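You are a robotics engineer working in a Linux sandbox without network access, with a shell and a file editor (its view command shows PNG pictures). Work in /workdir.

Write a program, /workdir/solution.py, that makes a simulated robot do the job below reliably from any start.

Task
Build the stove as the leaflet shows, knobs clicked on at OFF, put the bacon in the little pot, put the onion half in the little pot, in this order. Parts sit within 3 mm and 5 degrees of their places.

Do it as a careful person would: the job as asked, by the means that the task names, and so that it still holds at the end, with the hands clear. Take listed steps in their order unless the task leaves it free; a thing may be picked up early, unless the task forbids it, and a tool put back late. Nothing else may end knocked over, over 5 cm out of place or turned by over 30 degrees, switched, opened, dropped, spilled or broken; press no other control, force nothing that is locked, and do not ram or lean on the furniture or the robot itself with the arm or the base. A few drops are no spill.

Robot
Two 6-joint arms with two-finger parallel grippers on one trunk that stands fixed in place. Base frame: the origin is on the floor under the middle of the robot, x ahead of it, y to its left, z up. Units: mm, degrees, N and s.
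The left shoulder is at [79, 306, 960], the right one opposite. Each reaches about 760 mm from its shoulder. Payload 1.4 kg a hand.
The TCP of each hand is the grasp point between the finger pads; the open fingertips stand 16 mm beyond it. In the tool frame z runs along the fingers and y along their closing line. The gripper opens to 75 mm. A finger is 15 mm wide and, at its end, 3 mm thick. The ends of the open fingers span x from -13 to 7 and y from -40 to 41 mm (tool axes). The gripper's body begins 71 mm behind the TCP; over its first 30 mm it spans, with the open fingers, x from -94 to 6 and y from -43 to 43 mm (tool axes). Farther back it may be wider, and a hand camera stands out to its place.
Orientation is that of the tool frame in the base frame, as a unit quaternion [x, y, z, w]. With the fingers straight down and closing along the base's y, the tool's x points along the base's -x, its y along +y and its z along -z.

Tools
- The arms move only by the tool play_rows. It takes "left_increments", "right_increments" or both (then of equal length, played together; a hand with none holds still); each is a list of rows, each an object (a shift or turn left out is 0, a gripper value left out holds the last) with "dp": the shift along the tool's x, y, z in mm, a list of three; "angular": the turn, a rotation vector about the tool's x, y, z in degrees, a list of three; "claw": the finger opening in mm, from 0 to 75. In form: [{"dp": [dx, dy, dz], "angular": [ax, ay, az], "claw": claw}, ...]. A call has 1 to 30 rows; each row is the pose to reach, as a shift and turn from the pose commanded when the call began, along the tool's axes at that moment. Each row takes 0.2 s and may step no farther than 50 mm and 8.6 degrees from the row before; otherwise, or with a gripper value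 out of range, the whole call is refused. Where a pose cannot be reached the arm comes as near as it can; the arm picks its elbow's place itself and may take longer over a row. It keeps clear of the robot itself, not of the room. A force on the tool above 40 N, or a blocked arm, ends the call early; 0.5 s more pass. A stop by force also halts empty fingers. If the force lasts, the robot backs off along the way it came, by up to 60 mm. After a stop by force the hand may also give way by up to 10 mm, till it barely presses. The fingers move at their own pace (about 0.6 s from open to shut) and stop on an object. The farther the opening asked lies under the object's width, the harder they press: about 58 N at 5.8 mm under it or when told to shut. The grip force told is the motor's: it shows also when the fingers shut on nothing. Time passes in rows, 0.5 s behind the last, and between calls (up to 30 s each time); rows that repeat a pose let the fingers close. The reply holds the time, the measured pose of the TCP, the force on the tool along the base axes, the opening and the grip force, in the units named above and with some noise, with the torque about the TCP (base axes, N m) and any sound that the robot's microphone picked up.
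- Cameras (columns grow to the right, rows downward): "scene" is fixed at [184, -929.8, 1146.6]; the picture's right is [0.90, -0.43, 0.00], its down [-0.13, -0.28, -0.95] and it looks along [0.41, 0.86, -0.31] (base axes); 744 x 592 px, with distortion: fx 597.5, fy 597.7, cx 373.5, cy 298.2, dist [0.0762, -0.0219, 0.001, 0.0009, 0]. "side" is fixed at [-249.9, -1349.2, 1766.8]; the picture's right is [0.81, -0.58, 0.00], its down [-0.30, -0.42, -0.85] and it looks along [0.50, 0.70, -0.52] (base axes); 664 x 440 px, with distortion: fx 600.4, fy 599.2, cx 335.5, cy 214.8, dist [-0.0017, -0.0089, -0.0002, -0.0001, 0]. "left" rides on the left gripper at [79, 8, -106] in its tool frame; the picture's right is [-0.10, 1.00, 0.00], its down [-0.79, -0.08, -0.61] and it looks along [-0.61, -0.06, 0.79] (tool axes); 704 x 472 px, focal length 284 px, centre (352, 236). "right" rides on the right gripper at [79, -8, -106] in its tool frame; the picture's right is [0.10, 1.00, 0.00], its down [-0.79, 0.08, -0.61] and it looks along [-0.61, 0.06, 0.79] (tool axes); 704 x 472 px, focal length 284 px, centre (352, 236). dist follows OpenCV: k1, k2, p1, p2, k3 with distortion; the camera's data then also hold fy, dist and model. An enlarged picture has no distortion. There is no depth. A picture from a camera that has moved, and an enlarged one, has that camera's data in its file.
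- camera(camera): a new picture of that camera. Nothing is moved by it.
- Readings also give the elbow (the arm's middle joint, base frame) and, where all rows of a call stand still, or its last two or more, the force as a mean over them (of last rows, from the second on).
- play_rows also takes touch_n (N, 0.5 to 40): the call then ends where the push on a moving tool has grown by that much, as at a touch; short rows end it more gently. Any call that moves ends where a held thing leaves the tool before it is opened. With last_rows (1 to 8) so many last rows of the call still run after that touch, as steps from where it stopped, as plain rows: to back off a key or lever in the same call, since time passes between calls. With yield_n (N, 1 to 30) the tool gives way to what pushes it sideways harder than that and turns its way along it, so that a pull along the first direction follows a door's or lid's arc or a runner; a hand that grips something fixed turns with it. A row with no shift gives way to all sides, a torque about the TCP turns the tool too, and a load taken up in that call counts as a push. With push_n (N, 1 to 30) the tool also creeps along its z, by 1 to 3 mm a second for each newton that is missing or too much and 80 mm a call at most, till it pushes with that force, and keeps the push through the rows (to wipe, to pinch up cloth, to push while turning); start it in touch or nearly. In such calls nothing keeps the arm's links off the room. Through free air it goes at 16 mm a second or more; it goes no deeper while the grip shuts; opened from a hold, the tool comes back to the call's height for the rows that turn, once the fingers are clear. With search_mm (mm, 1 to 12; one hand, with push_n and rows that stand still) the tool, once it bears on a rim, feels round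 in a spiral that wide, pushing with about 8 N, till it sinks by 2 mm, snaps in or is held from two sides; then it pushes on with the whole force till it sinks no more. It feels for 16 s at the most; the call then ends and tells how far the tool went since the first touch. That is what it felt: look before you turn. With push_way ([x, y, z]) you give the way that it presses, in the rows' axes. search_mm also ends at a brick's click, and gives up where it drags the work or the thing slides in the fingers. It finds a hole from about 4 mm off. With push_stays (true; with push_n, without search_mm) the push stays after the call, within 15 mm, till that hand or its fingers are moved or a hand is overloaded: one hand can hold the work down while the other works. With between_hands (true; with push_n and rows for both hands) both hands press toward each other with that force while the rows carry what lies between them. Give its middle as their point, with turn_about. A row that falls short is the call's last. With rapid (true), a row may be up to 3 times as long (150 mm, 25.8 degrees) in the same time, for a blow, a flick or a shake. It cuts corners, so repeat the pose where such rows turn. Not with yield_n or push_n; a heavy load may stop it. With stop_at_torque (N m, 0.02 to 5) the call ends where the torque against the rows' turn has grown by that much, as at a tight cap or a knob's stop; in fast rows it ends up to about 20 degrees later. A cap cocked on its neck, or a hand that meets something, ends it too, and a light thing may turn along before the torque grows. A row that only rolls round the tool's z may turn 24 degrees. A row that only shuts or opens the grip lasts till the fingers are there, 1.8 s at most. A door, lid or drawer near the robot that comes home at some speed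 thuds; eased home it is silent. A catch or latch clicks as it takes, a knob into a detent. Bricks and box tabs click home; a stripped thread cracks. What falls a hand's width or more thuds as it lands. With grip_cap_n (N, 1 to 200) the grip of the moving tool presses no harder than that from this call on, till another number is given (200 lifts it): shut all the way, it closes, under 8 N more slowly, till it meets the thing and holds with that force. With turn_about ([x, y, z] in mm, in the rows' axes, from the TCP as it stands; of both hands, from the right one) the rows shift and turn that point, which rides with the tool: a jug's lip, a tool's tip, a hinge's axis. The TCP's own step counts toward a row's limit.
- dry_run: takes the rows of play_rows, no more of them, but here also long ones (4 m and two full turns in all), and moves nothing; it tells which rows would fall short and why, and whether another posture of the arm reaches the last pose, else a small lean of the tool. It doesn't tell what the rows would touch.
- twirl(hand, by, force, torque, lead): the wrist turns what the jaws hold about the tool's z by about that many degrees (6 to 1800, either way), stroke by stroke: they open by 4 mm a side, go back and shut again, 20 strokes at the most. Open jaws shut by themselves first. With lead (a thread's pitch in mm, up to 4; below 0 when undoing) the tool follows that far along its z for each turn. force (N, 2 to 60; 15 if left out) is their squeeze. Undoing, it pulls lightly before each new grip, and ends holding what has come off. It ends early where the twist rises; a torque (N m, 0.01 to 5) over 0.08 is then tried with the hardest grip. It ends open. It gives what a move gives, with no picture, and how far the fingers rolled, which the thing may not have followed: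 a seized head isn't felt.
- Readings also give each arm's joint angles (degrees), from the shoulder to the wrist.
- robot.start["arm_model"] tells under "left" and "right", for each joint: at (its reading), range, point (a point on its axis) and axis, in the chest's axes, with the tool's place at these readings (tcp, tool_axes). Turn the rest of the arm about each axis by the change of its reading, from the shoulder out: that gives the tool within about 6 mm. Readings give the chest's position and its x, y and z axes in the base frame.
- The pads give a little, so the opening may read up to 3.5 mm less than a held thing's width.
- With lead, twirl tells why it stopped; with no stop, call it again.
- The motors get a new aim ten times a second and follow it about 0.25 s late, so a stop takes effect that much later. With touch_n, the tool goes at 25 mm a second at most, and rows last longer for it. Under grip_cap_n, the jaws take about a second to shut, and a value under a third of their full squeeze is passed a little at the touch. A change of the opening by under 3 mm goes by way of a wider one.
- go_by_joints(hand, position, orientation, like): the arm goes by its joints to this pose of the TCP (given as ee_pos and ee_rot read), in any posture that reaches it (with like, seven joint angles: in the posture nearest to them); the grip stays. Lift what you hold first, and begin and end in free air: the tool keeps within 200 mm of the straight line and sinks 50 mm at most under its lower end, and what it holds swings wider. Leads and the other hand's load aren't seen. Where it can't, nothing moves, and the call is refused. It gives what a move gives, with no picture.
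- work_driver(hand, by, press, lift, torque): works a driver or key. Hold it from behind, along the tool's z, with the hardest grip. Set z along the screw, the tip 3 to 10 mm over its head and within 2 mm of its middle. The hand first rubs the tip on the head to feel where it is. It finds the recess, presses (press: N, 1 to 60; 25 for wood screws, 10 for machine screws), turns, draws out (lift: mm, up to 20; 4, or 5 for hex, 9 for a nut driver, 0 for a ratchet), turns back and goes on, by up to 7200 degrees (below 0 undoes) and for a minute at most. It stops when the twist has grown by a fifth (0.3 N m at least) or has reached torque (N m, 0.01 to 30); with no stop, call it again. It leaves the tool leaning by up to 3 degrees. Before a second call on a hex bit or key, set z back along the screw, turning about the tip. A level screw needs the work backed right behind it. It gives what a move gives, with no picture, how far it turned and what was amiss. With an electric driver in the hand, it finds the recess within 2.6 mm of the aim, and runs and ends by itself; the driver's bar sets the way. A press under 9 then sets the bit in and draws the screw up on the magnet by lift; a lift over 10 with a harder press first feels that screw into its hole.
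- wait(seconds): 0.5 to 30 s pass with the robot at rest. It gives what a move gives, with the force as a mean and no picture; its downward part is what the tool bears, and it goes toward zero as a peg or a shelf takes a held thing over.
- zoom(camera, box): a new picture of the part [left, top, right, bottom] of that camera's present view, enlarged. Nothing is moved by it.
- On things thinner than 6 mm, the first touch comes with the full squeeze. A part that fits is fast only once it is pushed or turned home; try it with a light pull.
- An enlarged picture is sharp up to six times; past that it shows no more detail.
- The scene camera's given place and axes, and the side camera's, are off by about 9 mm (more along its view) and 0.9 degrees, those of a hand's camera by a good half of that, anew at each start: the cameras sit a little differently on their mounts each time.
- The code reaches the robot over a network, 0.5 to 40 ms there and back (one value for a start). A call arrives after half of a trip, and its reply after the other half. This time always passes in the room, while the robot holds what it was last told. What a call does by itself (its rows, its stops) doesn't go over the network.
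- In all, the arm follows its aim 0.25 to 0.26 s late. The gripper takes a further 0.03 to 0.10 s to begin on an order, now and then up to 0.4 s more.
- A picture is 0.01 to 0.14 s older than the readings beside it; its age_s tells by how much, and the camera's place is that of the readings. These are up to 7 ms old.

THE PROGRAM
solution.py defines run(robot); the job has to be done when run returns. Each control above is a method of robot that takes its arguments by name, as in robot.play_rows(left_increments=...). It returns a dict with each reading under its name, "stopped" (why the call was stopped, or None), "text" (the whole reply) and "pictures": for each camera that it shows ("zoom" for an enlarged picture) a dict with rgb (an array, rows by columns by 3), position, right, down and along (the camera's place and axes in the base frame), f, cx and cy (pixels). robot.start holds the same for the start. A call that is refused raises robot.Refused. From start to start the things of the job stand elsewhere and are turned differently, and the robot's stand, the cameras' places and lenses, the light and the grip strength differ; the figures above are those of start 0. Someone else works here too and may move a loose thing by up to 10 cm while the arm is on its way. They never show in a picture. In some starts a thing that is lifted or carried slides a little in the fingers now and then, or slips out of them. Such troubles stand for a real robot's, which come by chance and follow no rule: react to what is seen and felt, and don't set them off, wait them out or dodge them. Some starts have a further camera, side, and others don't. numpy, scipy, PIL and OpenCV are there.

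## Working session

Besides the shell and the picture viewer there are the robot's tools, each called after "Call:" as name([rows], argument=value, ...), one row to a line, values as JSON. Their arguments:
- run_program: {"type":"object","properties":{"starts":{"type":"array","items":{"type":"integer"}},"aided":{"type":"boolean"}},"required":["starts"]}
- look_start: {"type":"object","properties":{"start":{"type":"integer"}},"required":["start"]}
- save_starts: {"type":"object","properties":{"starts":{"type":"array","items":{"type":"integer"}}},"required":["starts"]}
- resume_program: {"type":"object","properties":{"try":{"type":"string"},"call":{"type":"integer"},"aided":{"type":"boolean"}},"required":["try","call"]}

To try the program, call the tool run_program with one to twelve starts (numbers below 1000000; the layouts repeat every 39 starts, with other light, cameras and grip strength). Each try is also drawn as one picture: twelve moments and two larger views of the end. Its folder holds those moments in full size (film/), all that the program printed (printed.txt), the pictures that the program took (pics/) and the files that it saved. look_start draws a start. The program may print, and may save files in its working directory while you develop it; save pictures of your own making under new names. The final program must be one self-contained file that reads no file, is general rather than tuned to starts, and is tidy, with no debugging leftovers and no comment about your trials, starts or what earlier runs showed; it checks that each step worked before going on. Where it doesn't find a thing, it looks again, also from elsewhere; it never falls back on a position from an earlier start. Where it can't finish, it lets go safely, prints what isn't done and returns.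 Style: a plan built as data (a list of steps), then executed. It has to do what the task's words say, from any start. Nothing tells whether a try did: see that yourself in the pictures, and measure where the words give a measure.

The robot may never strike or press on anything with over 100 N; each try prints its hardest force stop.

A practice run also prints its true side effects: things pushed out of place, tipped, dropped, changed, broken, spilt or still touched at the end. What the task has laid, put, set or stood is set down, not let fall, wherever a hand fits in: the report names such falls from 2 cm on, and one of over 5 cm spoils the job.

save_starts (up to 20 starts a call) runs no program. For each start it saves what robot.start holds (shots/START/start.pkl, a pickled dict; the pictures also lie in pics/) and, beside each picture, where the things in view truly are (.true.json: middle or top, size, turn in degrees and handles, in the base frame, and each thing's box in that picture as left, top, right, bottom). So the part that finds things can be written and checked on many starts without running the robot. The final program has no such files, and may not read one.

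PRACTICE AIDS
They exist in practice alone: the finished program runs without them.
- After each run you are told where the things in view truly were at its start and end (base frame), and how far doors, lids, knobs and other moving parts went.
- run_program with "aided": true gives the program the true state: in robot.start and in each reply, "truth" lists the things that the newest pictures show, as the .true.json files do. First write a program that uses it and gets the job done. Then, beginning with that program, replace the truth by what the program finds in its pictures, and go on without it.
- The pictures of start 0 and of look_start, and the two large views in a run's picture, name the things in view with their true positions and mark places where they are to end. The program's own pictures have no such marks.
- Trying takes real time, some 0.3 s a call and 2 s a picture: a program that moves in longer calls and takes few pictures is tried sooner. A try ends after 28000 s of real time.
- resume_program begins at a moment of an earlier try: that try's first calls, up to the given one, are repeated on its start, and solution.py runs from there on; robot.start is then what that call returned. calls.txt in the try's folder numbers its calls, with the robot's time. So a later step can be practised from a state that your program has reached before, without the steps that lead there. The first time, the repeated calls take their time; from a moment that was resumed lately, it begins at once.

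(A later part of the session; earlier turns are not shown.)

```bash
cd /workdir; cat src/50_arm.py
```

```text
# ---------------------------------------------------------------- where the arms truly are

class Calibration:
    """A Kalman filter for the stove's place and for all that the motors' readings leave out.

    Each arm has 24 numbers: joint offsets, its footing, its tool's fitting, and offsets that hold for the
    present posture alone. Every sight of the stove corrects them, and the stove's top defines the level.
    """

    LASTING = [1, 1, 1, 3.5, 2.8, 2.8] + [6, 5, 2, 0.3, 1.0, 0.3] + [0.5, 0.5, 0.5, 0.2, 0.2, 0.15]
    PASSING = np.array([0.07, 0.06, 0.06, 0.1, 0.1, 0.09])
    STOVE_DOUBT = np.array([100.0, 100.0, 10.0, 20.0])

    def __init__(self):
        self.state = np.zeros(52)
        self.covariance = np.diag(np.r_[self.STOVE_DOUBT, np.tile(np.r_[self.LASTING, self.PASSING], 2)] ** 2)

    @staticmethod
    def share(side):
        return slice(4, 28) if side > 0 else slice(28, 52)

    def errors(self, side):
        return self.state[self.share(side)].reshape(4, 6)

    @property
    def stove(self):
        return pose(rot_z(self.state[3]), self.state[:3])

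    def put_stove(self, frame):
        """Forget where the stove stood and start from this pose."""
        self.state[:4] = *frame[:3, 3], yaw_of(frame)
        self.covariance[:4] = self.covariance[:, :4] = 0
        self.covariance[:4, :4] = np.diag(self.STOVE_DOUBT ** 2)

    def moved(self, side, travel):
        kept = 0.95 * math.exp(-travel / 25)
        passing = slice(self.share(side).stop - 6, self.share(side).stop)
        self.state[passing] *= kept
        self.covariance[passing] *= kept
        self.covariance[:, passing] *= kept
        self.covariance[passing, passing] += (1 - kept ** 2) * np.diag(self.PASSING ** 2)

    def sensitivity(self, view):
        """How the stove's pose as the view places it, less its estimate, changes with each number."""
        arm, point = view.arm, self.state[:3]
        joints = view.angles + arm.offsets
        tool, by_joints = arm.pose_of(joints), jacobian(arm.side, joints, point)
        result = np.zeros((6, 52))
        result[[0, 1, 2, 5], [0, 1, 2, 3]] = -1
        by_footing, by_fitting = lever(np.eye(3), point - shoulder(arm.side)), lever(tool[:3, :3], point - tool[:3, 3])
        result[:, self.share(arm.side)] = np.hstack([by_joints, by_footing, by_fitting, by_joints])
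        return result

    def doubt(self, view):
        """Covariance of where the stove will show in the view."""
        rates = self.sensitivity(view)
        return rates @ self.covariance @ rates.T

    def absorb(self, view, fit):
        seen, before = inverse(view.frame) @ fit.frame, self.state.copy()
        for _ in range(3):
            miss, rates = difference(view.arm.place(view).frame @ seen, self.stove), self.sensitivity(view)
            gain = self.covariance @ rates.T @ np.linalg.inv(rates @ self.covariance @ rates.T + 4 * fit.covariance)
            self.state = before - gain @ (miss - rates @ (self.state - before))
        self.covariance -= gain @ rates @ self.covariance
        self.covariance = (self.covariance + self.covariance.T) / 2
        view.arm.place(view)


# ---------------------------------------------------------------- moving an arm

class Trouble(Exception):
    """A step did not go as planned; the arm has to draw back and look again."""


class Arm:
    """One arm, steered joint by joint so that each joint's friction, play and sag can be made up for."""

    FRICTION, FRICTION_PER_TORQUE = np.array([0.3, 0.24, 0.33, 0.62, 0.67, 0.72]), np.array([0, 0.11, 0.09, 0.3, 0, 0])
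    BIAS = np.array([0.0, -0.14, -0.14, -0.04, 0.0, 0.0])
    PLAY = np.array([0.17, 0.05, 0.01, 0.02, 0.08, 0.06])
    SAG = np.array([0.0, 0.06, 0.0, 0.72, 0.68, 0.0])
    GIVE = np.array([0.72, 0.72, 0.72, 5.7, 5.7, 5.7])
    LEAST_STEP = np.array([0.12, 0.35, 0.5, 0.4, 0.3, 0.4])

    def __init__(self, robot, hand, calibration):
        self.robot, self.hand, self.side, self.calibration = robot, hand, SIDES[hand], calibration
        self.held, self.grip, self.heard, self.shunned = None, HOME, "", []
        self.slack, self.trim = np.zeros(6), np.zeros(6)
        self.order = self.motors = backward(self.side, self.reading(robot.start))
        self.width = robot.start[hand + "_width"]
        picture = robot.start["pictures"][hand]
        self.nominal_mount = inverse(self.reading(robot.start)) @ camera_frame(picture)
        self.mount = camera_mount(picture, self.nominal_mount, self.width)

    def reading(self, reply):
        return pose(Rotation.from_quat(reply[self.hand + "_ee_rot"]).as_matrix(), reply[self.hand + "_ee_pos"])

    def turned_to(self, motors):
        self.slack = np.clip(self.slack - (motors - self.motors), -self.PLAY, self.PLAY)
        self.motors = motors

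    @property
    def offsets(self):
        errors = self.calibration.errors(self.side)
        return errors[0] + errors[3]

    def burden(self, joints, push=0.0):
        """Torques from the held part's weight, and from pushing it down with so many newtons."""
        weight = self.held.kind.weight if self.held else 0.0
        return (weight - push) * load_torques(self.side, joints, self.grip[:3, 3])

    @property
    def angles(self):
        return self.motors + self.slack + self.SAG * (weight_torques(self.side, self.motors) + self.burden(self.motors))

    @property
    def joints(self):
        return self.angles + self.offsets

    @property
    def tool(self):
        return self.pose_of(self.joints)

    def ends(self):
        errors, foot = self.calibration.errors(self.side), pose(None, shoulder(self.side))
        return nudged(foot, errors[1]) @ inverse(foot), nudged(HOME, errors[2])

    def pose_of(self, joints):
        footing, fitting = self.ends()
        return footing @ forward(self.side, joints) @ fitting

    def joints_for(self, tools):
        footing, fitting = self.ends()
        return backward(self.side, inverse(footing) @ tools @ inverse(fitting))

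    def spare(self, joints):
        return spare_travel(joints - self.offsets)

    def nearly(self, tool, pivot=None, least_bend=25):
        """Joints for a pose, with the tool leant outward, about itself or a pivot, by as much as it takes to reach."""
        about = shift(*tool[:3, 3] if pivot is None else pivot)
        axis = np.cross(unit((about[:3, 3] - shoulder(self.side)) * [1, 1, 0]), UP)
        angles = np.linspace(0, 35 if pivot is None else 50, 350)
        leans = np.tile(HOME, (len(angles), 1, 1))
        leans[:, :3, :3] = Rotation.from_rotvec(np.outer(angles, axis), True).as_matrix()
        joints = self.joints_for(about @ leans @ inverse(about) @ tool) - self.offsets
        lacking = np.maximum(STRETCHED + least_bend - joints[:, 2], 0) + np.maximum(joints[:, 3] - HIGHEST[3], 0)
        return np.clip(joints[np.argmin(lacking)], LOWEST, HIGHEST) + self.offsets

    def stance(self, azimuth, distance, height, tilt, twist, pivot=None):
        """Joints for an easy pose given from the shoulder, with angles counted away from the other arm.

        To see a pivot that lies far away, the hand leans about it and backs off till the view is steep enough.
        """
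        place = shoulder(self.side) * [1, 1, 0] + rot_z(self.side * azimuth) @ [distance, 0, height]
        tool = pose(pointing(self.side * (azimuth + twist), tilt), place)
        if pivot is None:
            return self.nearly(tool, None, 36)

        def sight(joints):
            return carry(self.pose_of(joints), self.mount[:3, 3]) - pivot

        return min((self.nearly(shift(z=back) @ tool, pivot, 36) for back in range(0, 201, 25)),
                   key=lambda joints: length(sight(joints)) / 900 - unit(sight(joints))[2])

    def straight(self, tool, first, last, way=UP):
        """Joint waypoints on a line from a pose, from one distance along it to another."""
        distances = np.linspace(first, last, 2 + int(abs(last - first) / 15))
        return [self.nearly(shift(*way * distance) @ tool) for distance in distances]

    def aimed(self, point, target):
        """Joints that bring a point of the tool to a target by the shoulder and the wrist alone."""
        joints, used = self.joints, [1, 3, 4]
        for _ in range(3):
            now = carry(self.pose_of(joints), point)
            joints[used] += np.linalg.solve(jacobian(self.side, joints, now)[:3, used], target - now)
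        return joints

    def blend(self, motors, tool):
        """Take in a reading of the joints and one of the tool's pose."""
        rates = jacobian(self.side, motors, tool[:3, 3])
        miss = difference(tool, forward(self.side, motors))
        self.turned_to(motors + np.linalg.solve(rates.T @ rates + np.eye(6), rates.T @ miss))

    def call(self, control, **arguments):
        """Use a control that moves the arm, and take in the readings that it gives."""
        try:
            reply = control(**arguments)
        except self.robot.Refused as refusal:
            raise Trouble(f"the {self.hand} arm cannot move: {refusal}") from refusal
        before = self.motors
        self.blend(np.delete(reply[self.hand + "_joint angles"], 2), self.reading(reply))
        self.calibration.moved(self.side, np.abs(self.motors - before).sum())
        self.width = reply[self.hand + "_width"]
        self.heard += str(reply.get("heard", ""))
        self.reply = reply  #DBG
        return reply

    def anchor(self, motors):
        """Give the arm an order in absolute terms, from which all later rows count."""
        motors = np.clip(motors, LOWEST, HIGHEST)
        tool = forward(self.side, motors)
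        reply = self.call(self.robot.go_by_joints, hand=self.hand, like=np.insert(motors, 2, 0.0).tolist(),
                          position=tool[:3, 3].tolist(),
                          orientation=Rotation.from_matrix(tool[:3, :3]).as_quat().tolist())
        self.order = self.motors if reply["stopped"] else motors

    def rows_between(self, start, end):
        """The joint orders after start up to end, in steps that a row can take."""
        step = difference(forward(self.side, end), forward(self.side, start))
        if length(step[:3]) < 49.5 and length(step[3:]) < 8.5:
            return [end]
        middle = (start + end) / 2
        return self.rows_between(start, middle) + self.rows_between(middle, end)

    def send(self, orders, claw, **options):
        """Send joint orders as the rows of one call; give why it was stopped, if it was."""
        moves = [inverse(forward(self.side, self.order)) @ forward(self.side, order) for order in orders]
        rows = [{"dp": move[:3, 3].tolist(), "angular": turn_of(move[:3, :3]).tolist()} for move in moves]
        if claw is not None:
            rows[0]["claw"] = float(claw)
        reply = self.call(self.robot.play_rows, **{self.hand + "_increments": rows}, **options)
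        debug_play(self, reply)  #DBG
        if fell_short := re.search(r"as far as the arm can: row (\d+)", reply["text"]):
            self.order = [self.order, *orders][int(fell_short[1]) - 1]
            self.anchor(self.order)
            return "out of reach"
        self.order = self.motors if reply["stopped"] else orders[-1]
        return reply["stopped"]

    def play(self, orders, claw=None, endings=None, **options):
        """Play joint orders, one for each row. endings are the rows to add where a call ends on that order.

        An arm that merely rests behind its last order may be called blocked. That drops the order, and with it
        the pull that bears the load, so it is given again at once.
        """
        rows = []
        for order, following, ending in itertools.zip_longest(orders, orders[1:], endings or ()):
            rows += self.rows_between(rows[-1] if rows else self.order, order)
            if following is not None and len(rows) + len(self.rows_between(order, following)) <= 27:
                continue
            rows += ending or []
            stopped = self.send(rows, claw, **options)
            resting = re.search(rf"row {len(rows)} .*blocked", stopped or "")
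            if resting and self.lead_share(rows[-1], self.motors) < 1.25:
                stopped = self.send(rows[-1:], None, rapid=True)
                stopped = None if "blocked" in (stopped or "") else stopped
            if stopped:
                raise Trouble(f"the {self.hand} arm did not get there: {stopped}")
            rows = []

    def lead_share(self, order, motors):
        """How far an order lies ahead of the motors, as a share of the most that the controller takes."""
        ahead = difference(forward(self.side, order), forward(self.side, motors))
        return max(length(ahead[:3]) / 92, length(ahead[3:]) / 13.8)

    def follow(self, path, rest=1, push=0.0, **options):
        """Follow joint angles row by row, each joint ordered ahead by what its load and its friction will take.

        Where that is far ahead, a call ends on an order that only bears the load.
        """
        now, ways, orders, endings = self.joints, np.zeros(6), [], []
        for joints in path + path[-1:] * rest:
            moving = (np.sign(joints - now) * ways > 0) | (np.abs(joints - now) > 0.4 * self.LEAST_STEP)
            ways, now = np.where(moving, np.sign(joints - now), ways), np.where(moving, joints, now)
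            torques = weight_torques(self.side, now) + self.burden(now)
            motors = now - self.offsets - self.SAG * torques + np.where(ways, ways * self.PLAY, -self.slack)
            lead = self.BIAS + self.trim - self.GIVE * self.burden(now, push)
            bearing = motors + lead / max(1.0, self.lead_share(motors + lead, motors))
            orders.append(bearing + ways * (self.FRICTION + self.FRICTION_PER_TORQUE * np.abs(torques)))
            endings.append([orders[-1], orders[-1], bearing] * int(self.lead_share(orders[-1], motors) > 0.6))
        self.play(orders, endings=endings, **options)
        self.slack = np.where(ways, -ways * self.PLAY, self.slack)
        self.calibration.moved(self.side, np.abs(np.diff(path, axis=0)).sum())
        debug_follow(self, motors, ways, path, push)  #DBG

    def correct(self, joints):
        """Make a small move in free air; what the joints stay behind is added to the next orders."""
        asked = np.abs(joints - self.joints) > 0.4 * self.LEAST_STEP
        self.follow([joints])
        behind = np.clip((joints - self.joints) * asked, -2, 2)
        self.trim = self.trim + 0.8 * (behind - np.clip(behind, -0.12, 0.12))

    def timed(self, waypoints, pace):
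        """Rows along joint waypoints at pace mm a row, starting and ending gently.

        The nearer the elbow is to its stretch, the slower it has to turn, or it swings past its reading.
        """
        dense = np.vstack([np.linspace(a, b, 2 + int(np.abs(b - a).max() / 3), endpoint=False)
                           for a, b in zip(waypoints, waypoints[1:])] + [waypoints[-1]])
        tools = [forward(self.side, joints) for joints in dense]
        steps = np.array([difference(a, b) for a, b in zip(tools[1:], tools)])
        steps = np.maximum(np.linalg.norm(steps[:, :3], axis=1), 5.8 * np.linalg.norm(steps[:, 3:], axis=1))
        for_elbow = np.abs(np.diff(300 / np.maximum(dense[:, 2] - STRETCHED, 8)))
        rows = np.r_[0, np.cumsum(np.maximum(steps / pace, for_elbow) + 1e-6)]
        speeds = np.arange(math.ceil(rows[-1] + 1.5)) + 0.5
        speeds = np.minimum(np.minimum(speeds, speeds[::-1]) / 1.8, 1)
        marks = np.cumsum(speeds) / speeds.sum() * rows[-1]
        marks = np.r_[marks, np.full(3 * (dense[-1, 2] < 40), rows[-1])]
        return list(np.stack([np.interp(marks, rows, column) for column in dense.T], 1))

    def glide(self, *legs, **options):
        """Move along legs, each given as (joint waypoints, pace)."""
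        path = [self.joints]
        for waypoints, pace in legs:
            path += self.timed([path[-1], *waypoints], pace)
        self.follow(path[1:], **options)

    def place(self, view):
        view.frame = self.pose_of(view.angles + self.offsets) @ self.mount
        return view

    def look(self, at=None, size=None):
        """A picture from the hand: all of its view, or size mm round a point."""
        if size is None:
            reply = self.robot.camera(camera=self.hand)
        else:
            lens = self.robot.start["pictures"][self.hand]
            whole = np.array(lens["rgb"].shape[1::-1])
            local = carry(inverse(self.tool @ self.mount), at)
            half = whole / 2 * np.clip(lens["f"] * size / max(local[2], 1.0) / whole[1], 1 / 6, 1)
            middle = np.clip(local[:2] / max(local[2], 1.0) * lens["f"] + whole / 2, half, whole - half)
            box = np.r_[middle - half, middle + half].round().astype(int).tolist()
            reply = self.robot.zoom(camera=self.hand, box=box)
        picture = reply["pictures"][self.hand if size is None else "zoom"]
        self.blend(self.motors, camera_frame(picture) @ inverse(self.nominal_mount))
        view = View(picture)
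        view.arm, view.angles = self, self.angles
        view.blind = gripper_mask(self.place(view), self.tool, self.width)
        debug_look(self, view, picture, reply)  #DBG
        return view
```

```bash
cd /workdir; cat src/40_kinematics.py; sed -n 1,20p src/25_things.py; grep -n "KNOB" src/25_things.py; sed -n 54,72p runs/038_start197/dbg.txt | cut -c1-200; cat dev/debug.py | head -90
```

```text
# ---------------------------------------------------------------- the arm's geometry

SIDES = {"left": 1, "right": -1}
SHOULDER = np.array([60.0, 300.0, 960.0])
SHOULDER_LINK, UPPER_ARM, FOREARM, WRIST_LINK, FOREARM_BEND = 20.0, 264.0, 252.24, 74.0, 103.76
WRIST_TO_TCP = np.array([44.0, 0.0, 166.3])
STRETCHED = FOREARM_BEND - 90
LOWEST = np.array([-145.0, -85.0, STRETCHED + 25, -85.0, 6.0, -115.0])
HIGHEST = np.array([170.0, 115.0, 165.0, 85.0, 174.0, 115.0])


def shoulder(side):
    return SHOULDER * [1, side, 1]


def chain(side, joints):
    """The tool's pose, and a point on each joint's axis with that axis."""
    swing = rot_z(-side * joints[0])
    points = [shoulder(side), shoulder(side) + swing[:, 0] * SHOULDER_LINK]
    points.append(points[1] + swing @ rot_y(joints[1])[:, 2] * UPPER_ARM)
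    points.append(points[2] + swing @ rot_y(joints[1] + joints[2] - FOREARM_BEND)[:, 0] * FOREARM)
    pitched = swing @ rot_y(joints[1] + joints[2] + joints[3])
    points += [points[3] + pitched[:, 2] * WRIST_LINK] * 2
    rotation = pitched @ rot_x(-side * (joints[4] - 90)) @ rot_z(-side * joints[5])
    axes = [-side * UP, *[swing[:, 1]] * 3, -side * pitched[:, 0], -side * rotation[:, 2]]
    return pose(rotation, points[4] + rotation @ WRIST_TO_TCP), np.array(points), np.array(axes)


def forward(side, joints):
    return chain(side, joints)[0]


def jacobian(side, joints, point):
    """How a point that rides with the tool shifts and turns for each degree of each joint."""
    _, points, axes = chain(side, joints)
    return np.c_[np.radians(np.cross(axes, point - points)), axes].T


def backward(side, tools):
    """Joint angles for one tool pose or an array of them. Out of reach, the elbow comes out below STRETCHED."""
    rotation = tools[..., :3, :3]
    wrist = tools[..., :3, 3] - rotation @ WRIST_TO_TCP - shoulder(side)
    swing = np.arctan2(wrist[..., 1], wrist[..., 0])
    cos, sin = np.cos(swing)[..., None], np.sin(swing)[..., None]
    out = cos * rotation[..., 0, :] + sin * rotation[..., 1, :]
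    across = cos * rotation[..., 1, :] - sin * rotation[..., 0, :]
    pitch = np.arctan2(out[..., 2], rotation[..., 2, 2]) % (2 * math.pi)
    sway, roll = -np.arcsin(np.clip(across[..., 2], -1, 1)), np.arctan2(across[..., 0], across[..., 1])
    far = np.hypot(wrist[..., 0], wrist[..., 1]) - SHOULDER_LINK - WRIST_LINK * np.sin(pitch)
    high = wrist[..., 2] - WRIST_LINK * np.cos(pitch)
    bend = (far ** 2 + high ** 2 - UPPER_ARM ** 2 - FOREARM ** 2) / (2 * UPPER_ARM * FOREARM)
    elbow = np.arccos(np.clip(bend, -1, 1))
    lift = np.arctan2(far, high) - np.arctan2(FOREARM * np.sin(elbow), UPPER_ARM + FOREARM * np.cos(elbow))
    joints = np.degrees(np.stack([-side * swing, lift, elbow, pitch - lift - elbow, -side * sway, -side * roll], -1))
    joints[..., 2] -= 100 * np.maximum(bend - 1, 0)
    return joints + [0, 0, STRETCHED, -STRETCHED, 90, 0]


def spare_travel(joints):
    """Degrees left to the nearest joint limit; below zero where a pose cannot be reached."""
    return np.minimum(joints - LOWEST, HIGHEST - joints).min(-1)


def weight_torques(side, joints):
    """Torques (N m) on the joints from the arm's own weight."""
    tool, points, axes = chain(side, joints)
    places = [points[1:3].mean(0), points[2:4].mean(0), points[3], points[4], carry(tool, [-44, 0, -120])]
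    torques = np.zeros(6)
    for place, weight, last in zip(places, (11.8, 9.8, 3.9, 3.9, 8.8), (2, 3, 4, 5, 6)):
        torques[:last] += (axes[:last] * np.cross(UP, place - points[:last])).sum(1) * weight / 1000
    return torques


def load_torques(side, joints, point):
    """Torques (N m) on the joints from each newton that hangs at a point of the tool."""
    tool, points, axes = chain(side, joints)
    return (axes * np.cross(UP, carry(tool, point) - points)).sum(1) / 1000


# ---------------------------------------------------------------- the things of the job

# What the hand has to keep clear of: a rounded rectangle (or only its wall), solid from its top downward.
Block = namedtuple("Block", "frame top half radius wall", defaults=((0.0, 0.0), 0.0, 0.0))

# A way to hold a part: at which azimuths, how wide it is there, how high the fingertips stand on it, where the
# pads lie along and across the tool's azimuth, and how much farther along it for each degree of tilt.
Way = namedtuple("Way", "azimuths width tips outward aside per_tilt", defaults=(0.0, 0.0, 0.0))

# All tool poses round a part and their costs, by azimuth and variant, with each variant's width.
Holds = namedtuple("Holds", "poses costs widths")

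# A kind of part. Its frame lies in the middle of its underside, and it looks the same after a turn by
# period (0 if round). Its weight and the squeeze that it bears are in N.
Kind = namedtuple("Kind", "name shape blocks radius height period weight squeeze holds colours")

HOME = np.eye(4)
AZIMUTHS, ALL_ROUND = range(0, 360, 5), range(0, 360, 10)
TILTS = (-45, -36, -27, -19, -10, 0, 8, 16, 22, 28, 33, 37, 41, 44, 47, 50, 53)
STOVE_HEIGHT, STOVE_HALF = 52.0, (165.0, 105.0)
155:KNOB, BASE, RING, COVER, SUPPORT, POT, ONION = (
161:PARTS = (((POT,), 1), ((RING,), 2), ((SUPPORT,), 2), ((BASE,), 2), ((COVER,), 2), ((KNOB,), 2), ((ONION,), 1),
STEP click the left knob on at OFF 141.41
 leg knob left 6.78 tilt 0.00 final True [ 64.04  58.81  62.73  57.86  89.91 -96.1 ] [17.85 50.63 68.45 61.15 89.67 41.93]
   inspect #17 knob 0.79 216 [ 2.77 -3.9  -2.16 -0.12 -0.13  1.66] lean 0.83 z 757.29
 leg knob left 4.51 tilt 0.00 final True [ 63.79  61.31  58.28  60.31  89.46 -94.68] [17.85 50.63 68.45 61.15 89.67 41.93]
   take miss [ 0.15  0.47 -0.88  0.06  0.07  0.25]
   gripped 30.60 32 59.80 [ 0.19  0.4  -1.01  0.01  0.05  0.4 ]
   kept/slid 0.56 158.00 0.64 160.59 1.28
   in hand #18 knob 0.64 160 [-3.51  0.02  1.7  -0.52  0.85  0.65] lean 1.32 z 833.75
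   stove 0.68 308.06 [ 3.99 -2.63 -1.6  -0.19  0.19 -0.02]
   line up [0.   1.15 0.   0.37 0.07 0.  ]
   line up [ 0.    0.85  0.   -0.58  0.08  0.  ]
   line up [ 0.    0.84  0.   -0.02  0.08  0.  ]
   lowered [ 0.06 -0.24 -1.05 -0.24 -0.16 -0.11] (-2.50 0.90 2.80)
   push 6 [ 0.09  0.28 -0.34  0.11 -0.01  0.  ] (-0.90 0.40 2.40)
   REPLY None (heard: snap) (heard)
   push 9 [ 0.84  0.27 -2.09  0.15 -0.1   0.  ] (1.80 -0.50 6.80)
   stove 0.69 333.99 [ 1.78 -0.71  1.81 -0.03  0.01 -0.02]
   check #19 knob 0.70 219 [-0.06 -0.91 -1.13  0.02  0.42  0.43] lean 0.42 z 796.10
      TRUE knob [-0.03  0.25] z 809.00 yaw 0.00 tilt 0
import pickle,time
np.set_printoptions(precision=2,suppress=True,linewidth=200)
DBG=dict(follow=[],looks=[],notes=[])
def debug_follow(arm,motors,ways,path,push):
    DBG['follow'].append(dict(h=arm.hand,want=motors,ways=ways,got=arm.motors.copy(),order=arm.order.copy(),path=np.array(path),held=arm.held.kind.name if arm.held else None,grip=arm.grip,push=push,trim=arm.trim.copy(),clock=arm.reply['clock'],force=arm.reply[arm.hand+'_wrist_force']))
def debug_look(arm,view,picture,reply):
    view.truth=reply.get('truth')
    view.index=len(DBG['looks'])
    DBG['looks'].append(dict(h=arm.hand,pic={k:(v if k!='rgb' else cv2.imencode('.png',v)[1]) for k,v in picture.items()},angles=view.angles,frame=view.frame.copy(),width=arm.width,mount=arm.mount,tool=arm.tool,truth=view.truth))
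def debug_save(robot,**more):
    pickle.dump(dict({k:v for k,v in DBG.items() if k!='file'},start=robot.start,**more),open('log.pkl','wb'))
def debug_note(*what):
    def fmt(x):
        if isinstance(x,(float,np.floating)): return '%.2f'%x
        if isinstance(x,(list,tuple)): return '('+' '.join(fmt(y) for y in x)+')'
        return str(x)
    line=' '.join(fmt(x) for x in what); DBG['notes'].append(line)
    if DBG.get('echo'): print(line)
    if DBG.get('file'): DBG['file'].write(line+'\n'); DBG['file'].flush()
def debug_play(arm,reply):
    extra=[l for l in reply['text'].splitlines() if not l.startswith(('clock','left_','right_','chest ','left joints','right joints','stops so far','truth'))]
    if reply['stopped'] or extra: debug_note('   REPLY',reply['stopped'],extra,[k for k in reply if not k.startswith(('clock','left','right','chest ','text','stopped','pictures','truth'))])
def debug_start(robot):
    DBG['file']=open('dbg.txt','w'); DBG['t0']=time.time(); DBG['fits']=[]; return Spy(robot)
def debug_fit(what,view,kind,fit,expected,others,axes=None):
    d=difference(fit.frame,expected)
    if axes is not None: d=np.kron(np.eye(2),axes[:3,:3]).T@d
    debug_note('  ',what,'#%d'%view.index,kind.name,fit.score,int(fit.count),d,'lean',lean_of(fit.frame),'z',fit.frame[2,3])
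    if what=='check' and getattr(view,'truth',None): debug_truth(view.truth,kind,fit,expected,axes)
    if 'fits' in DBG: DBG['fits'].append(dict(what=what,i=view.index,kind=KINDS_BY_NAME(kind),frame=fit.frame,expected=expected,view=view.frame.copy(),score=fit.score,others=[(SHAPE_INDEX(s),f) for s,f in others]))
ALLK=[KNOB,BASE,RING,COVER,SUPPORT,POT,ONION,BACON,BACON_ON_SIDE,BACON_ON_END]
def KINDS_BY_NAME(kind): return [k is kind for k in ALLK].index(True)
def SHAPE_INDEX(shape): return ([k.shape is shape for k in ALLK]+[shape is STOVE,True]).index(True)
class Spy:
    def __init__(s,robot): s.r=robot; s.start=robot.start; s.Refused=robot.Refused; DBG['calls']=[]
    def __getattr__(s,name):
        def call(**kw):
            rep=getattr(s.r,name)(**kw); DBG['calls'].append((name,kw,{k:v for k,v in rep.items() if k!='pictures'})); return rep
        return call
TRUE_NAMES={'alloy base':'alloy ring base','black cover':'black flame cover','brass ring':'brass flame ring','knob':'stove knob'}
def debug_truth(T,kind,fit,expected,stove):
    try:
        if isinstance(T,dict): T=T.get('things',T)
        st=[t for t in T if t['name']=='table stove'][0]; S=pose(rot_z(st['yaw']),(*st['centre'][:2],792))
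        if stove is None: return
        want=inverse(stove)@expected
        c=[(carry(inverse(S),t['centre'])-want[:3,3],t) for t in T if t['name']==TRUE_NAMES.get(kind.name,kind.name) and 'centre' in t]
        d,t=min(c,key=lambda p:length(p[0][:2]))
        debug_note('      TRUE',kind.name,d[:2],'z',t['centre'][2],'yaw',float(wrap(t['yaw']-st['yaw']-yaw_of(want),kind.period or 1)),'tilt',t['tilt'])
    except Exception as e: debug_note('      no truth',repr(e))
_run=run
def run(robot):
    try: _run(robot)
    finally: debug_save(robot)
```

View /workdir/runs/038_start197/film.png

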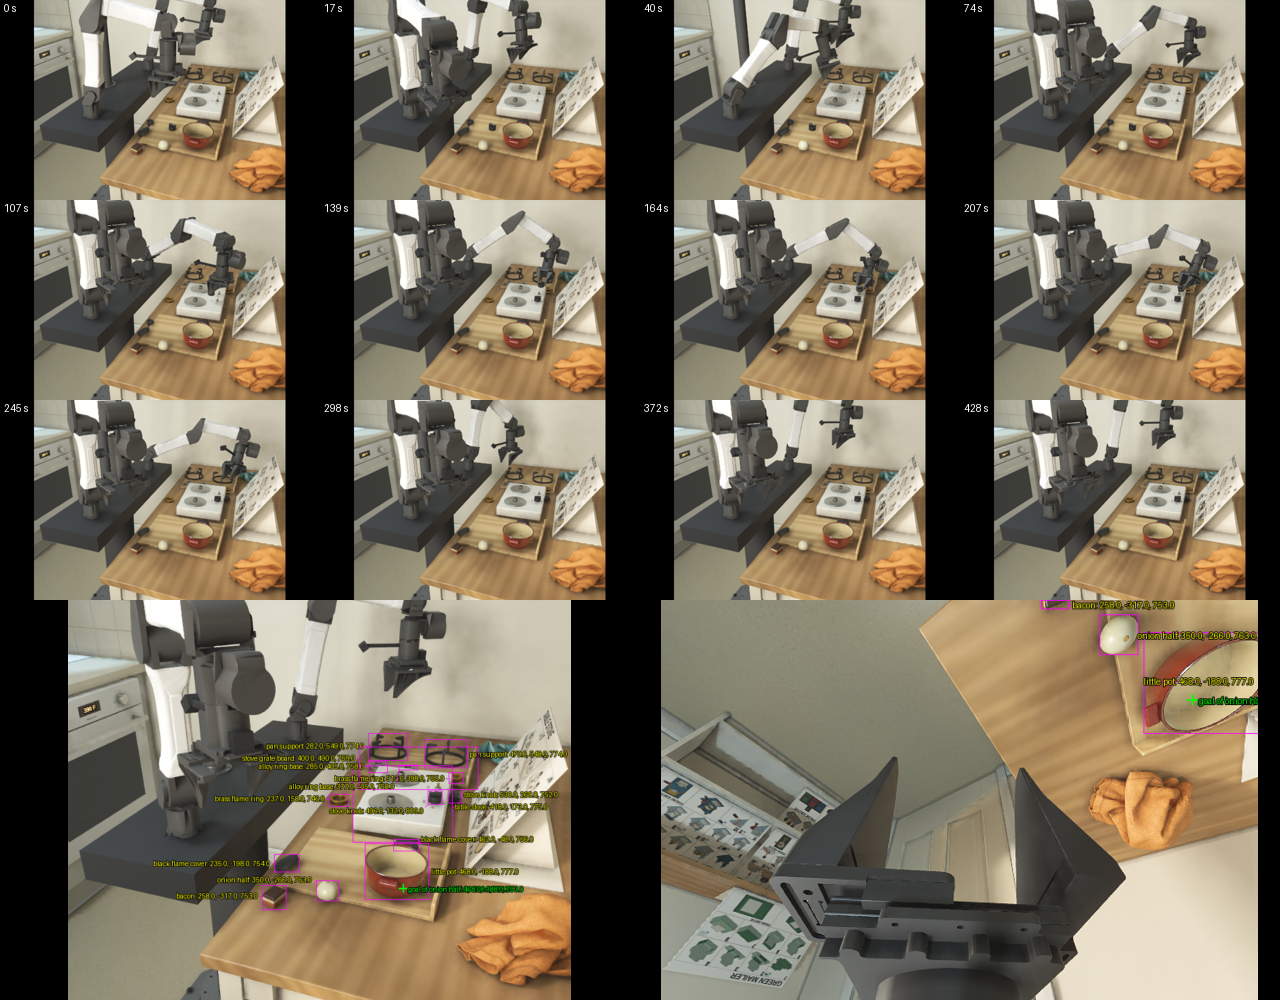

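```bash
cd /workdir; ls runs/038_start197/film; cat dev/t_fits.py | head -30; sed -n 20,168p src/25_things.py
```

```text
00_0s.png
01_17s.png
02_40s.png
03_74s.png
04_107s.png
05_139s.png
06_164s.png
07_207s.png
08_245s.png
09_298s.png
10_372s.png
11_428s.png
"""usage: t_fits.py run idx... : overlay of logged fits by view index"""
exec(open('/workdir/dev/load.py').read())
L=getlog(sys.argv[1]); ims=[]
SH=[k.shape for k in ALLK]+[STOVE,BOARD]
for a in sys.argv[2:]:
    whole=a.endswith('w'); i=int(a.rstrip('w'))
    v=logview(L,i); fs=[f for f in L['fits'] if f['i']==i]
    if not fs: ims.append(v.rgb[...,::-1].copy()); continue
    f=fs[-1]; v.frame=f['view']; k=ALLK[f['kind']]; K=1 if whole else 3
    im=draw(v,[(k.shape,f['frame'])],[(SH[j],fr) for j,fr in f['others']],k=K,r=.7 if whole else 1.2)
    im=im if whole else crop(v,im,f['frame']@shift(z=k.height/2),k.radius+25,k=K,out=420)
    cv2.putText(im,'%d %s %.2f'%(i,f['what'],f['score']),(4,16),0,.55,(0,0,255),2); ims.append(im)
h=max(i.shape[0] for i in ims); w=max(i.shape[1] for i in ims); cols=max(1,min(len(ims),1420//w))
out=np.zeros((h*-(-len(ims)//cols),w*cols,3),np.uint8)
for n,i in enumerate(ims): out[n//cols*h:n//cols*h+i.shape[0],n%cols*w:n%cols*w+i.shape[1]]=i
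cv2.imwrite('/workdir/view/f.png',out)
STOVE_HEIGHT, STOVE_HALF = 52.0, (165.0, 105.0)
BURNERS, STEMS = ((-82.0, 28.0), (82.0, 28.0)), ((-45.0, -76.0), (45.0, -76.0))
BOARD_HALF, BOARD_HEIGHT, BOARD_WALL = (160.0, 130.0), 9.0, (10.0, 39.0)
POT_FLOOR, POT_FLOOR_RADIUS = 4.0, 55.8
FIRM, GENTLE = 200, 14


def holds(*ways, tilts=TILTS):
    poses, costs, widths = [], [], []
    for way, tilt in itertools.product(ways, tilts):
        for rank, tip in enumerate(way.tips):
            axes = pointing(0, tilt)
            height = tip + 5.5 * math.cos(math.radians(tilt)) + 6.0 * abs(math.sin(math.radians(tilt)))
            tool = pose(axes, [way.outward + way.per_tilt * tilt, way.aside, height] - 10.5 * axes[:, 2])
            poses.append([pose(rot_z(azimuth)) @ tool for azimuth in AZIMUTHS])
            costs.append(np.where(np.isin(AZIMUTHS, way.azimuths), 2.0 * rank + ((tilt - 10) / 22) ** 2, np.inf))
            widths.append(way.width)
    return Holds(np.swapaxes(poses, 0, 1), np.transpose(costs), np.array(widths))


def circle(radius, height, count=12):
    angles = (np.arange(count) + 0.5) * 2 * math.pi / count
    return np.c_[radius * np.cos(angles), radius * np.sin(angles), np.full(count, height)]


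def rectangle(x, y, height):
    """Points along the sides of a rectangle of these half lengths."""
    marks = np.linspace(-0.85, 0.85, 5)
    return np.array([(a * x, b * y, height) for k in marks for end in (-1, 1) for a, b in ((k, end), (end, k))])


def stove_shape():
    shape = Shape(5).box((-165, 165), (-104.8, 104.8), (-45, 0), radius=4, crease=0, foot=False)
    for x, y in BURNERS:
        shape.lathe([(0, 0, -1), (54.9, 0, 0.5), (54.9, 3.6, 0.3), (53.1, 4.9, 0), (0, 4.9, -1)], (x, y, 0), 3)
        shape.lathe([(0, 4.9, -1), (9.9, 4.9, 0), (9.9, 17, 0.5), (7.2, 19.2, 1), (0, 19.2, -1)], (x, y, 0), 1.5)
    for x, y in STEMS:
        shape.lathe([(0, 0, -1), (7.9, 0, 1), (7.9, 3, 1), (2.9, 3, -1), (2.9, 14.9, 0), (2, 16, 0), (0, 16, -1)],
                    (x, y, 0), 1.5)
    return shape


def board_shape():
    (x, y), (thickness, height) = BOARD_HALF, BOARD_WALL
    return Shape(6).box((-x, x), (-y, y), (0, BOARD_HEIGHT)).box((x - thickness, x), (-y, y), (0, height), foot=False)


def knob_kind():
    shape = Shape(1.5).lathe([(0, 0, -1), (15.9, 0, 1), (15.9, 13.3, 0.5), (14.6, 15.7, 0.5), (0, 15.7, -1)])
    shape.box((-4.1, 4.1), (-15.2, 15.2), (13.7, 26.6), radius=1.2, crease=0.2, foot=False)
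    pointer = [(-1.5, 2, 26.6), (1.5, 2, 26.6), (1.5, 14.3, 26.6), (-1.5, 14.3, 26.6)]
    for i in range(4):
        shape.line(pointer[i - 1], pointer[i], UP, UP, crease=2, spacing=1)
    return Kind("knob", shape, [Block(HOME, 27, radius=16)], 16, 27, 360, 0.2, FIRM, holds(Way(ALL_ROUND, 32, (4, 7))),
                [(circle(10, 13), "black brown"), (circle(27, 12), "not black")])


def base_kind():
    shape = Shape(2).lathe([(10.5, 0, -1), (29, 0, 0.5), (29, 11.15, 1), (16.35, 11.15, 0.7), (16.35, 16.1, 1),
                            (15, 18.2, 1), (10.5, 18.2, 1)])
    blocks = [Block(HOME, 11, radius=28.5), Block(HOME, 18, radius=16.2)]
    return Kind("alloy base", shape, blocks, 28.5, 18, 0, 0.6, FIRM, holds(Way(ALL_ROUND, 57, (3, 5))),
                [(circle(22, 11), "grey white"), (circle(39, 9), "not grey white")])


def ring_kind():
    shape = Shape(2).lathe([(17.3, 0, 0.5), (26.1, 0, 0.5), (26.1, 10.5, 0.5), (25.65, 11.25, 0.5), (18.15, 11.25, 1),
                            (17.3, 10.1, 1)])
    return Kind("brass ring", shape, [Block(HOME, 12, radius=25.5)], 25.5, 12, 0, 0.8, FIRM,
                holds(Way(ALL_ROUND, 51, (3, 5))), [(circle(21, 9), "brass"), (circle(36, 8), "not brass")])


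def cover_kind():
    shape = Shape(2).lathe([(0, 0, -1), (15, 0, 0), (15, 5.1, -1), (27.8, 5.1, 1), (27.8, 12.5, 0.5), (0, 14, -1)])
    return Kind("black cover", shape, [Block(HOME, 14, radius=28)], 28, 14, 0, 1.0, FIRM,
                holds(Way(ALL_ROUND, 56, (3, 5))), [(circle(21, 12), "black grey"), (circle(39, 10), "not black grey")])


def support_kind():
    shape, blocks = Shape(3).lathe([(56.6, 0, 0), (63.4, 0, 0), (63.4, 6.6, 0.2), (56.6, 6.6, 0.2)]), []
    diagonals = (45, 135, 225, 315)
    for angle in diagonals:
        upright = pose(rot_z(angle) @ rot_x(90))
        shape.prism([(56.9, 6.6), (62.9, 6.6), (62.9, 49.4), (56.9, 49.4)], -3.2, 3.2, upright, 0.5, 0)
        shape.prism([(31.3, 42.5), (57.9, 33.3), (57.9, 49.4), (31.3, 49.4)], -3.2, 3.2, upright, 0.5, 0)
        blocks.append(Block(pose(rot_z(angle)) @ shift(46.4), 50, (15.6, 3.2)))
    blocks.append(Block(HOME, 7, radius=59.1, wall=3.4))
    return Kind("pan support", shape, blocks, 62.5, 50, 90, 2.0, FIRM,
                holds(Way(diagonals, 6.4, (31,), outward=-53), Way(diagonals, 6.4, (31,), outward=50)),
                [(circle(59, 4, 24), "black brown"), (circle(74, 4), "not black"), (circle(42, 4), "not black")])


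def pot_kind():
    shape = Shape(2).lathe([(0, 0, -1), (53.2, 0, 0), (60, 12.6, 0), (60.2, 53.2, -1), (61.2, 53.7, 0), (61.2, 55.7, 0),
                            (60.2, 56.2, 0), (58.4, 55.2, 1.5), (56.7, 4, -1), (0, 4, -1)], spacing=4)
    blocks = [Block(HOME, 58, radius=59, wall=4.5), Block(HOME, POT_FLOOR, radius=59)]
    for angle in (0, 180):
        shape.box((58.6, 77.8), (-17.5, 17.5), (42.6, 50.5), frame=pose(rot_z(angle)), radius=2, crease=0)
        blocks.append(Block(pose(rot_z(angle)) @ shift(69), 50.5, (9, 17.4)))
    off_handles = [azimuth for azimuth in AZIMUTHS if abs(wrap(azimuth, 180)) <= 50]
    return Kind("little pot", shape, blocks, 61, 56, 180, 5.5, FIRM,
                holds(*[Way(off_handles, 3.5, (39,), -3.6, aside, 0.17) for aside in (-59.3, 59.3)], tilts=TILTS[4:]),
                [(circle(46, 54), "cream board grey"), (circle(59, 25, 24), "red")])


def bacon_kind(lying):
    """The piece of bacon, lying as this rotation turns it."""
    x, y, height = np.abs(lying @ [38, 30, 27])
    shape = Shape(1.5)
    for layer in ((-13.2, 0.0), (0.0, 7.3), (7.3, 13.2)):
        shape.box((-18.6, 18.6), (-14.7, 14.7), layer, frame=pose(lying, UP * height / 2), radius=1.0, crease=0.4)
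    tips = (height / 2 - 5, height - 11)
    return Kind("bacon", shape, [Block(HOME, height, (x / 2, y / 2))], math.hypot(x, y) / 2, height,
                180 if lying[2, 2] > 0.5 else 360, 0.3, GENTLE, holds(Way((0, 180), y, tips), Way((90, 270), x, tips)),
                [(circle(10, 22), "brown red black grey"), (circle(36, 14), "not brown red black grey")])


def onion_kind():
    dome = [(22 * math.cos(a), 4.5 + 23.7 * math.sin(a), 0) for a in np.radians(range(0, 90, 12))]
    shape = Shape(2).lathe([(0, 0, -1), (21, 0, 1), *dome, (3.5, 28.2, 1), (0, 28.2, -1)])
    return Kind("onion half", shape, [Block(HOME, 28, radius=22)], 22, 28, 0, 0.3, GENTLE,
                holds(Way(ALL_ROUND, 44, (2.5, 4.5))),
                [(circle(13, 15), "white cream grey"), (circle(33, 12), "not white cream grey")])


STOVE, BOARD = stove_shape(), board_shape()
STOVE_BLOCKS = [Block(HOME, 0, STOVE_HALF)] + [
    Block(shift(*at), top, radius=radius)
    for places, tiers in ((BURNERS, ((55, 5), (10, 19))), (STEMS, ((8, 3), (4, 16))))
    for at in places for radius, top in tiers]
STOVE_COLOURS = [(rectangle(150, 92, 0), "white grey"), (rectangle(200, 140, 0), "not white")] + [
    (circle(38, 5, 6) + [*at, 0], "not board table") for at in BURNERS]
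BOARD_BLOCKS = [Block(HOME, BOARD_HEIGHT, BOARD_HALF),
                Block(shift(BOARD_HALF[0] - BOARD_WALL[0] / 2), BOARD_WALL[1], (BOARD_WALL[0] / 2, BOARD_HALF[1]))]
BOARD_OUTLINE = np.array([(1, 1, 1), (-1, 1, 1), (-1, -1, 1), (1, -1, 1)]) * (*BOARD_HALF, BOARD_HEIGHT)
KNOB, BASE, RING, COVER, SUPPORT, POT, ONION = (
    make() for make in (knob_kind, base_kind, ring_kind, cover_kind, support_kind, pot_kind, onion_kind))
BACON, BACON_ON_SIDE, BACON_ON_END = (bacon_kind(lying) for lying in (np.eye(3), rot_x(90), rot_y(90)))
FOOD = (BACON.name, ONION.name)

# The parts on the table, each with its ways of lying and its number, the easiest to tell first.
PARTS = (((POT,), 1), ((RING,), 2), ((SUPPORT,), 2), ((BASE,), 2), ((COVER,), 2), ((KNOB,), 2), ((ONION,), 1),
         ((BACON, BACON_ON_SIDE, BACON_ON_END), 1))


def ways_of_lying(kind):
    return next(kinds for kinds, _ in PARTS if kinds[0].name == kind.name)
```

```bash
cd /workdir; cat src/45_gripper.py src/55_scene.py
```

```text
# ---------------------------------------------------------------- the gripper

# A finger's corners in the tool frame, with y counted from its pad.
FINGER_FRONT = np.array([(6, 0, 14.1), (6, 2.6, 14.1), (5.6, 7.6, -11.9), (6.6, 23.5, -52.9)])
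FINGER_BACK = np.array([(-6.8, 0, 14.1), (-43.5, 1.7, -28.2), (-95, 0, -53)])
OPEN = 75.0


def on_finger(points, width, side):
    return (np.asarray(points, float) + [0, width / 2, 0]) * [1, side, 1]


def finger_edges(width):
    """The edges of both fingers that the hand's camera sees."""
    shape, facing = Shape(1.5), (1, 0, -1)
    for side in (-1, 1):
        corners = on_finger(np.vstack([FINGER_BACK[1::-1], FINGER_FRONT]), width, side)
        for i in range(5):
            shape.line(corners[i], corners[i + 1], facing, facing, spacing=0.7 if i == 2 else None)
    return shape


def gripper_mask(view, tool, width):
    """The pixels that the hand itself covers."""
    hulls = [[(x, y, z) for x, z in ((8, -61), (8, -100), (-95, -72), (-95, -100)) for y in (-62, 62)]]
    for side in (-1, 1):
        waist = [FINGER_FRONT[2], (6, 0, -12), (-30, 0, -12)]
        hulls.append(on_finger([*FINGER_FRONT[:2], FINGER_BACK[0], *waist], width, side))
        hulls.append(on_finger([*waist, FINGER_FRONT[3], (6, 0, -62), (6, 23, -72), *FINGER_BACK[1:], (-95, 0, -62)],
                               width, side))
    mask = np.ones(view.rgb.shape[:2], np.uint8)
    for hull in hulls:
        pixels = np.clip(view.project(carry(tool, hull)), -20000, 20000).astype(np.int32)
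        cv2.fillConvexPoly(mask, cv2.convexHull(pixels), 0)
    return (cv2.distanceTransform(mask, cv2.DIST_L2, 3) < view.f / 90 + 1).astype(np.uint8)


def camera_mount(picture, nominal, width):
    """The camera's true pose in the tool frame, from where the open fingers show in its picture."""
    view, fingers = View(picture, nominal), [(finger_edges(width), HOME)]
    depths = [pose(None, nominal[:3, 2] * depth) for depth in range(-12, 13, 3)]
    fits = [refine([view], fingers, HOME, spread(5, 0.4), reach=1.5, start=frame)
            for _, frame in slide(view, fingers, depths, 14, grain=0.5, keep=4)]
    return inverse(max(fits, key=lambda fit: fit.score).frame) @ nominal


def hand_points(width):
    """Rows of point (tool frame) and padding that stand for the hand with its camera."""
    rows = []
    for side, z in itertools.product((-1, 1), (16, 12, 8, *range(3, -54, -7))):
        thickness = np.interp(-z, -FINGER_FRONT[1:, 2], FINGER_FRONT[1:, 1])
        back = np.interp(-z, (-16, 28, 41, 53), (-6.8, -43.5, -62, -95))
        section = [(x, thickness, z) for x in np.linspace(6, back, 1 + math.ceil((6 - back) / 14))]
        rows += [(*point, 0.0) for point in on_finger([*section, (6, 0, z), (back, 0, z)], width, side)]
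    rows += [(x, y, -66, 6) for x in (2, -44, -90) for y in range(-56, 57, 16)]
    rows += [(x, 0, -113, 12) for x in (20, 40, 60)]
    rows += [(87 + x, y, -111 + z, 6) for x, z in ((-16, -2), (16, 2), (2, -16), (-2, 16)) for y in (-19, 0, 19)]
    return np.array(rows + [(-44, 0, z, 40) for z in (-110, -166, -240)] + [(-95, 0, -180, 45)])


# ---------------------------------------------------------------- what stands where

ROBOT_BLOCKS = [Block(shift(39), 866, (125, 434), 10)] + [
    Block(pose(None, shoulder(side)), 100, radius=70) for side in SIDES.values()]
WORKTOP = 740.0
FAR = (3000.0, 3000.0)


class Thing:
    """A part: loose, with its pose in the base frame, or built in, with its pose on the stove.

    For each time that it did not sit right, misses holds the pose of the hand that let it go and how far it was off.
    """

    def __init__(self, kind, frame):
        self.kind, self.frame, self.let_go_by, self.misses = kind, frame, HOME, []


def beside(block, points):
    """How far points lie outside a block's outline, and how high above its top."""
    local = carry(inverse(block.frame), points)
    outside = np.abs(local[..., :2]) - block.half
    distance = np.linalg.norm(np.maximum(outside, 0), axis=-1) + np.minimum(outside.max(-1), 0) - block.radius
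    return np.abs(distance) - block.wall if block.wall else distance, local[..., 2] - block.top


def placed(blocks, frame):
    return [block._replace(frame=frame @ block.frame) for block in blocks]


def gaps(blocks, tools, points, enough=30.0):
    """The gap between each block and points (with their padding) that ride with each of the tool poses."""
    world = points[:, :3] @ tools[:, :3, :3].transpose(0, 2, 1) + tools[:, None, :3, 3]
    result = np.full((len(blocks), len(tools)), enough)
    x, y, z = world.transpose(2, 0, 1).astype(np.float32)
    margin = (points[:, 3] + enough).astype(np.float32)
    for row, block in zip(result, blocks):
        (a, b, c), (cx, cy, cz) = block.frame[:3, 2].tolist(), block.frame[:3, 3].tolist()
        size = math.hypot(*block.half) + block.radius + block.wall + margin + 40 * math.hypot(a, b)
        near = ((np.abs(x - cx) < size) & (np.abs(y - cy) < size)
                & (a * x + b * y + c * z < a * cx + b * cy + c * cz + block.top + margin))
        which, point = np.nonzero(near)
        np.minimum.at(row, which, np.maximum(*beside(block, world[which, point])) - points[point, 3])
    return result


class Scene:
    """All that the robot knows of the table."""

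    def __init__(self, calibration):
        self.calibration, self.boards, self.loose, self.built = calibration, [], [], []

    @property
    def stove(self):
        return self.calibration.stove

    @property
    def table(self):
        return self.stove[2, 3] - STOVE_HEIGHT

    @property
    def pot(self):
        return next(thing for thing in self.built if thing.kind is POT)

    def things(self, *without):
        """Kind and pose in the base frame of each part."""
        return ([(thing.kind, thing.frame) for thing in self.loose if thing not in without]
                + [(thing.kind, self.stove @ thing.frame) for thing in self.built if thing not in without])

    def build_in(self, thing, seat):
        self.loose.remove(thing)
        self.built.append(thing)
        thing.frame = seat

    def lacking(self, name=None):
        """How many parts, or how many of that name, are not known."""
        known = [kind.name for kind, _ in self.things()]
        return sum(number - known.count(kinds[0].name) for kinds, number in PARTS if name in (None, kinds[0].name))

    def taken(self, kind, frame):
        """Whether a known part is in the way of one that would lie there."""
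        return any(length((place - frame)[:2, 3]) < 0.82 * (other.radius + kind.radius)
                   for other, place in self.things()
                   if other.name == kind.name or place[2, 3] + other.height > frame[2, 3] + 4)

    def bodies(self, *without):
        return [(kind.shape, frame) for kind, frame in self.things(*without)]

    def extent(self):
        """Two corners of the part of the table that the stove and the boards take up."""
        corners = np.vstack([carry(self.stove, rectangle(*STOVE_HALF, 0))]
                            + [carry(board, rectangle(*BOARD_HALF, 0)) for board in self.boards])
        return corners.min(0)[:2], corners.max(0)[:2]

    def blocks(self, without=None):
        """All obstacles. The hand stays in front of the leaflet and the clutter, and near the boards."""
        low, high = self.extent()
        blocks = ROBOT_BLOCKS + placed(STOVE_BLOCKS, self.stove) + [
            Block(HOME, self.table, FAR),
            Block(pose(rot_y(-63), (high[0] + 25, 0, self.table)), 0, FAR),
            Block(pose(rot_x(90), (0, high[1] + 170, 0)), 0, FAR),
            Block(pose(rot_x(-90), (0, low[1] - 300, 0)), 0, FAR)]
        for board in self.boards:
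            blocks += placed(BOARD_BLOCKS, board)
        for kind, frame in self.things(without):
            blocks += placed(kind.blocks, frame)
        return blocks

    def ledges(self):
        """The level faces over the table on which a part may lie: the boards, the stove and what is built on it."""
        built = [Block(self.stove @ thing.frame, POT_FLOOR if thing.kind is POT else thing.kind.height,
                       radius=thing.kind.radius) for thing in self.built if thing.kind.name not in FOOD]
        return [BOARD_BLOCKS[0]._replace(frame=at) for at in self.boards] + placed(STOVE_BLOCKS, self.stove) + built

    def grounded(self, places):
        """Points on the surface at these places (x, y)."""
        points = np.concatenate([places, np.full_like(places[..., :1], self.table)], -1)
        for ledge in self.ledges():
            points[..., 2] = np.where(beside(ledge, points)[0] < 0, ledge.frame[2, 3] + ledge.top, points[..., 2])
        return points

    def rests(self, kind, place, yaw):
        """The poses in which a part may lie about there: flat, or leaning on a board's edge."""
        round_about = self.grounded(place[:2] + np.vstack([circle(11, 0), 0 * UP])[:, :2])
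        frames = [pose(rot_z(yaw), (*place[:2], level)) for level in np.unique(round_about[:, 2])]
        for ledge in self.ledges()[:len(self.boards)]:
            distance, *steps = beside(ledge, np.r_[place[:2], 0] + np.eye(4, 3, -1)[:3])[0]
            outward = unit(np.r_[np.array(steps) - distance, 0])
            profile = kind.shape.edges[:, :3] @ np.c_[outward @ rot_z(yaw), UP]
            extent = -profile[profile[:, 1] < BOARD_HEIGHT - 1, 0].min()
            for lean in range(3, 40) if -8 < distance < extent + 3 else ():
                away, height = (profile @ rot_z(lean)[:2, :2]).T
                if (height[away < -np.clip(distance, 2, extent - 3)] - height.min() > BOARD_HEIGHT - 0.3).all():
                    rotation = turn(np.cross(UP, outward) * lean) @ rot_z(yaw)
                    frames.append(pose(rotation, (*place[:2], self.table - height.min())))
                    break
        return frames

    def free_spots(self, thing):
        """Flat places between and on the boards where a part can be set down for a while."""
        low, high = self.extent()
        radius = thing.kind.radius
        spots = self.grounded(floor_grid(low + [radius - 35, radius], high - radius, 30).reshape(-1, 2))
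        rim = self.grounded(spots[:, None, :2] + circle(radius + 6, 0)[:, :2])
        free = (np.ptp(rim[..., 2], axis=1) < 1) & (spots[:, 2] < self.table + 2 * BOARD_HEIGHT)
        for block in self.blocks(thing):
            distance, height = beside(block, spots)
            free &= (distance > radius + (14 if thing.kind is not POT else 26)) | (height > -1) | (
                (height > -BOARD_HEIGHT - 1) & (distance > radius + 6))
        return spots[free]
```

```bash
cd /workdir; export OMP_NUM_THREADS=1 OPENBLAS_NUM_THREADS=1; python dev/t_fits.py 038_start197 20 21 22 23 24 25; python - <<'E'
import cv2,numpy as np
a=[cv2.imread('/workdir/runs/038_start197/film/'+n) for n in ('06_164s.png','07_207s.png')]
print(a[0].shape)
b=[cv2.resize(i[180:420,380:680],None,fx=2.3,fy=2.3,interpolation=cv2.INTER_CUBIC) for i in a]
cv2.imwrite('/workdir/view/g.png',np.hstack(b))
E
```

```text
(400, 640, 3)
```

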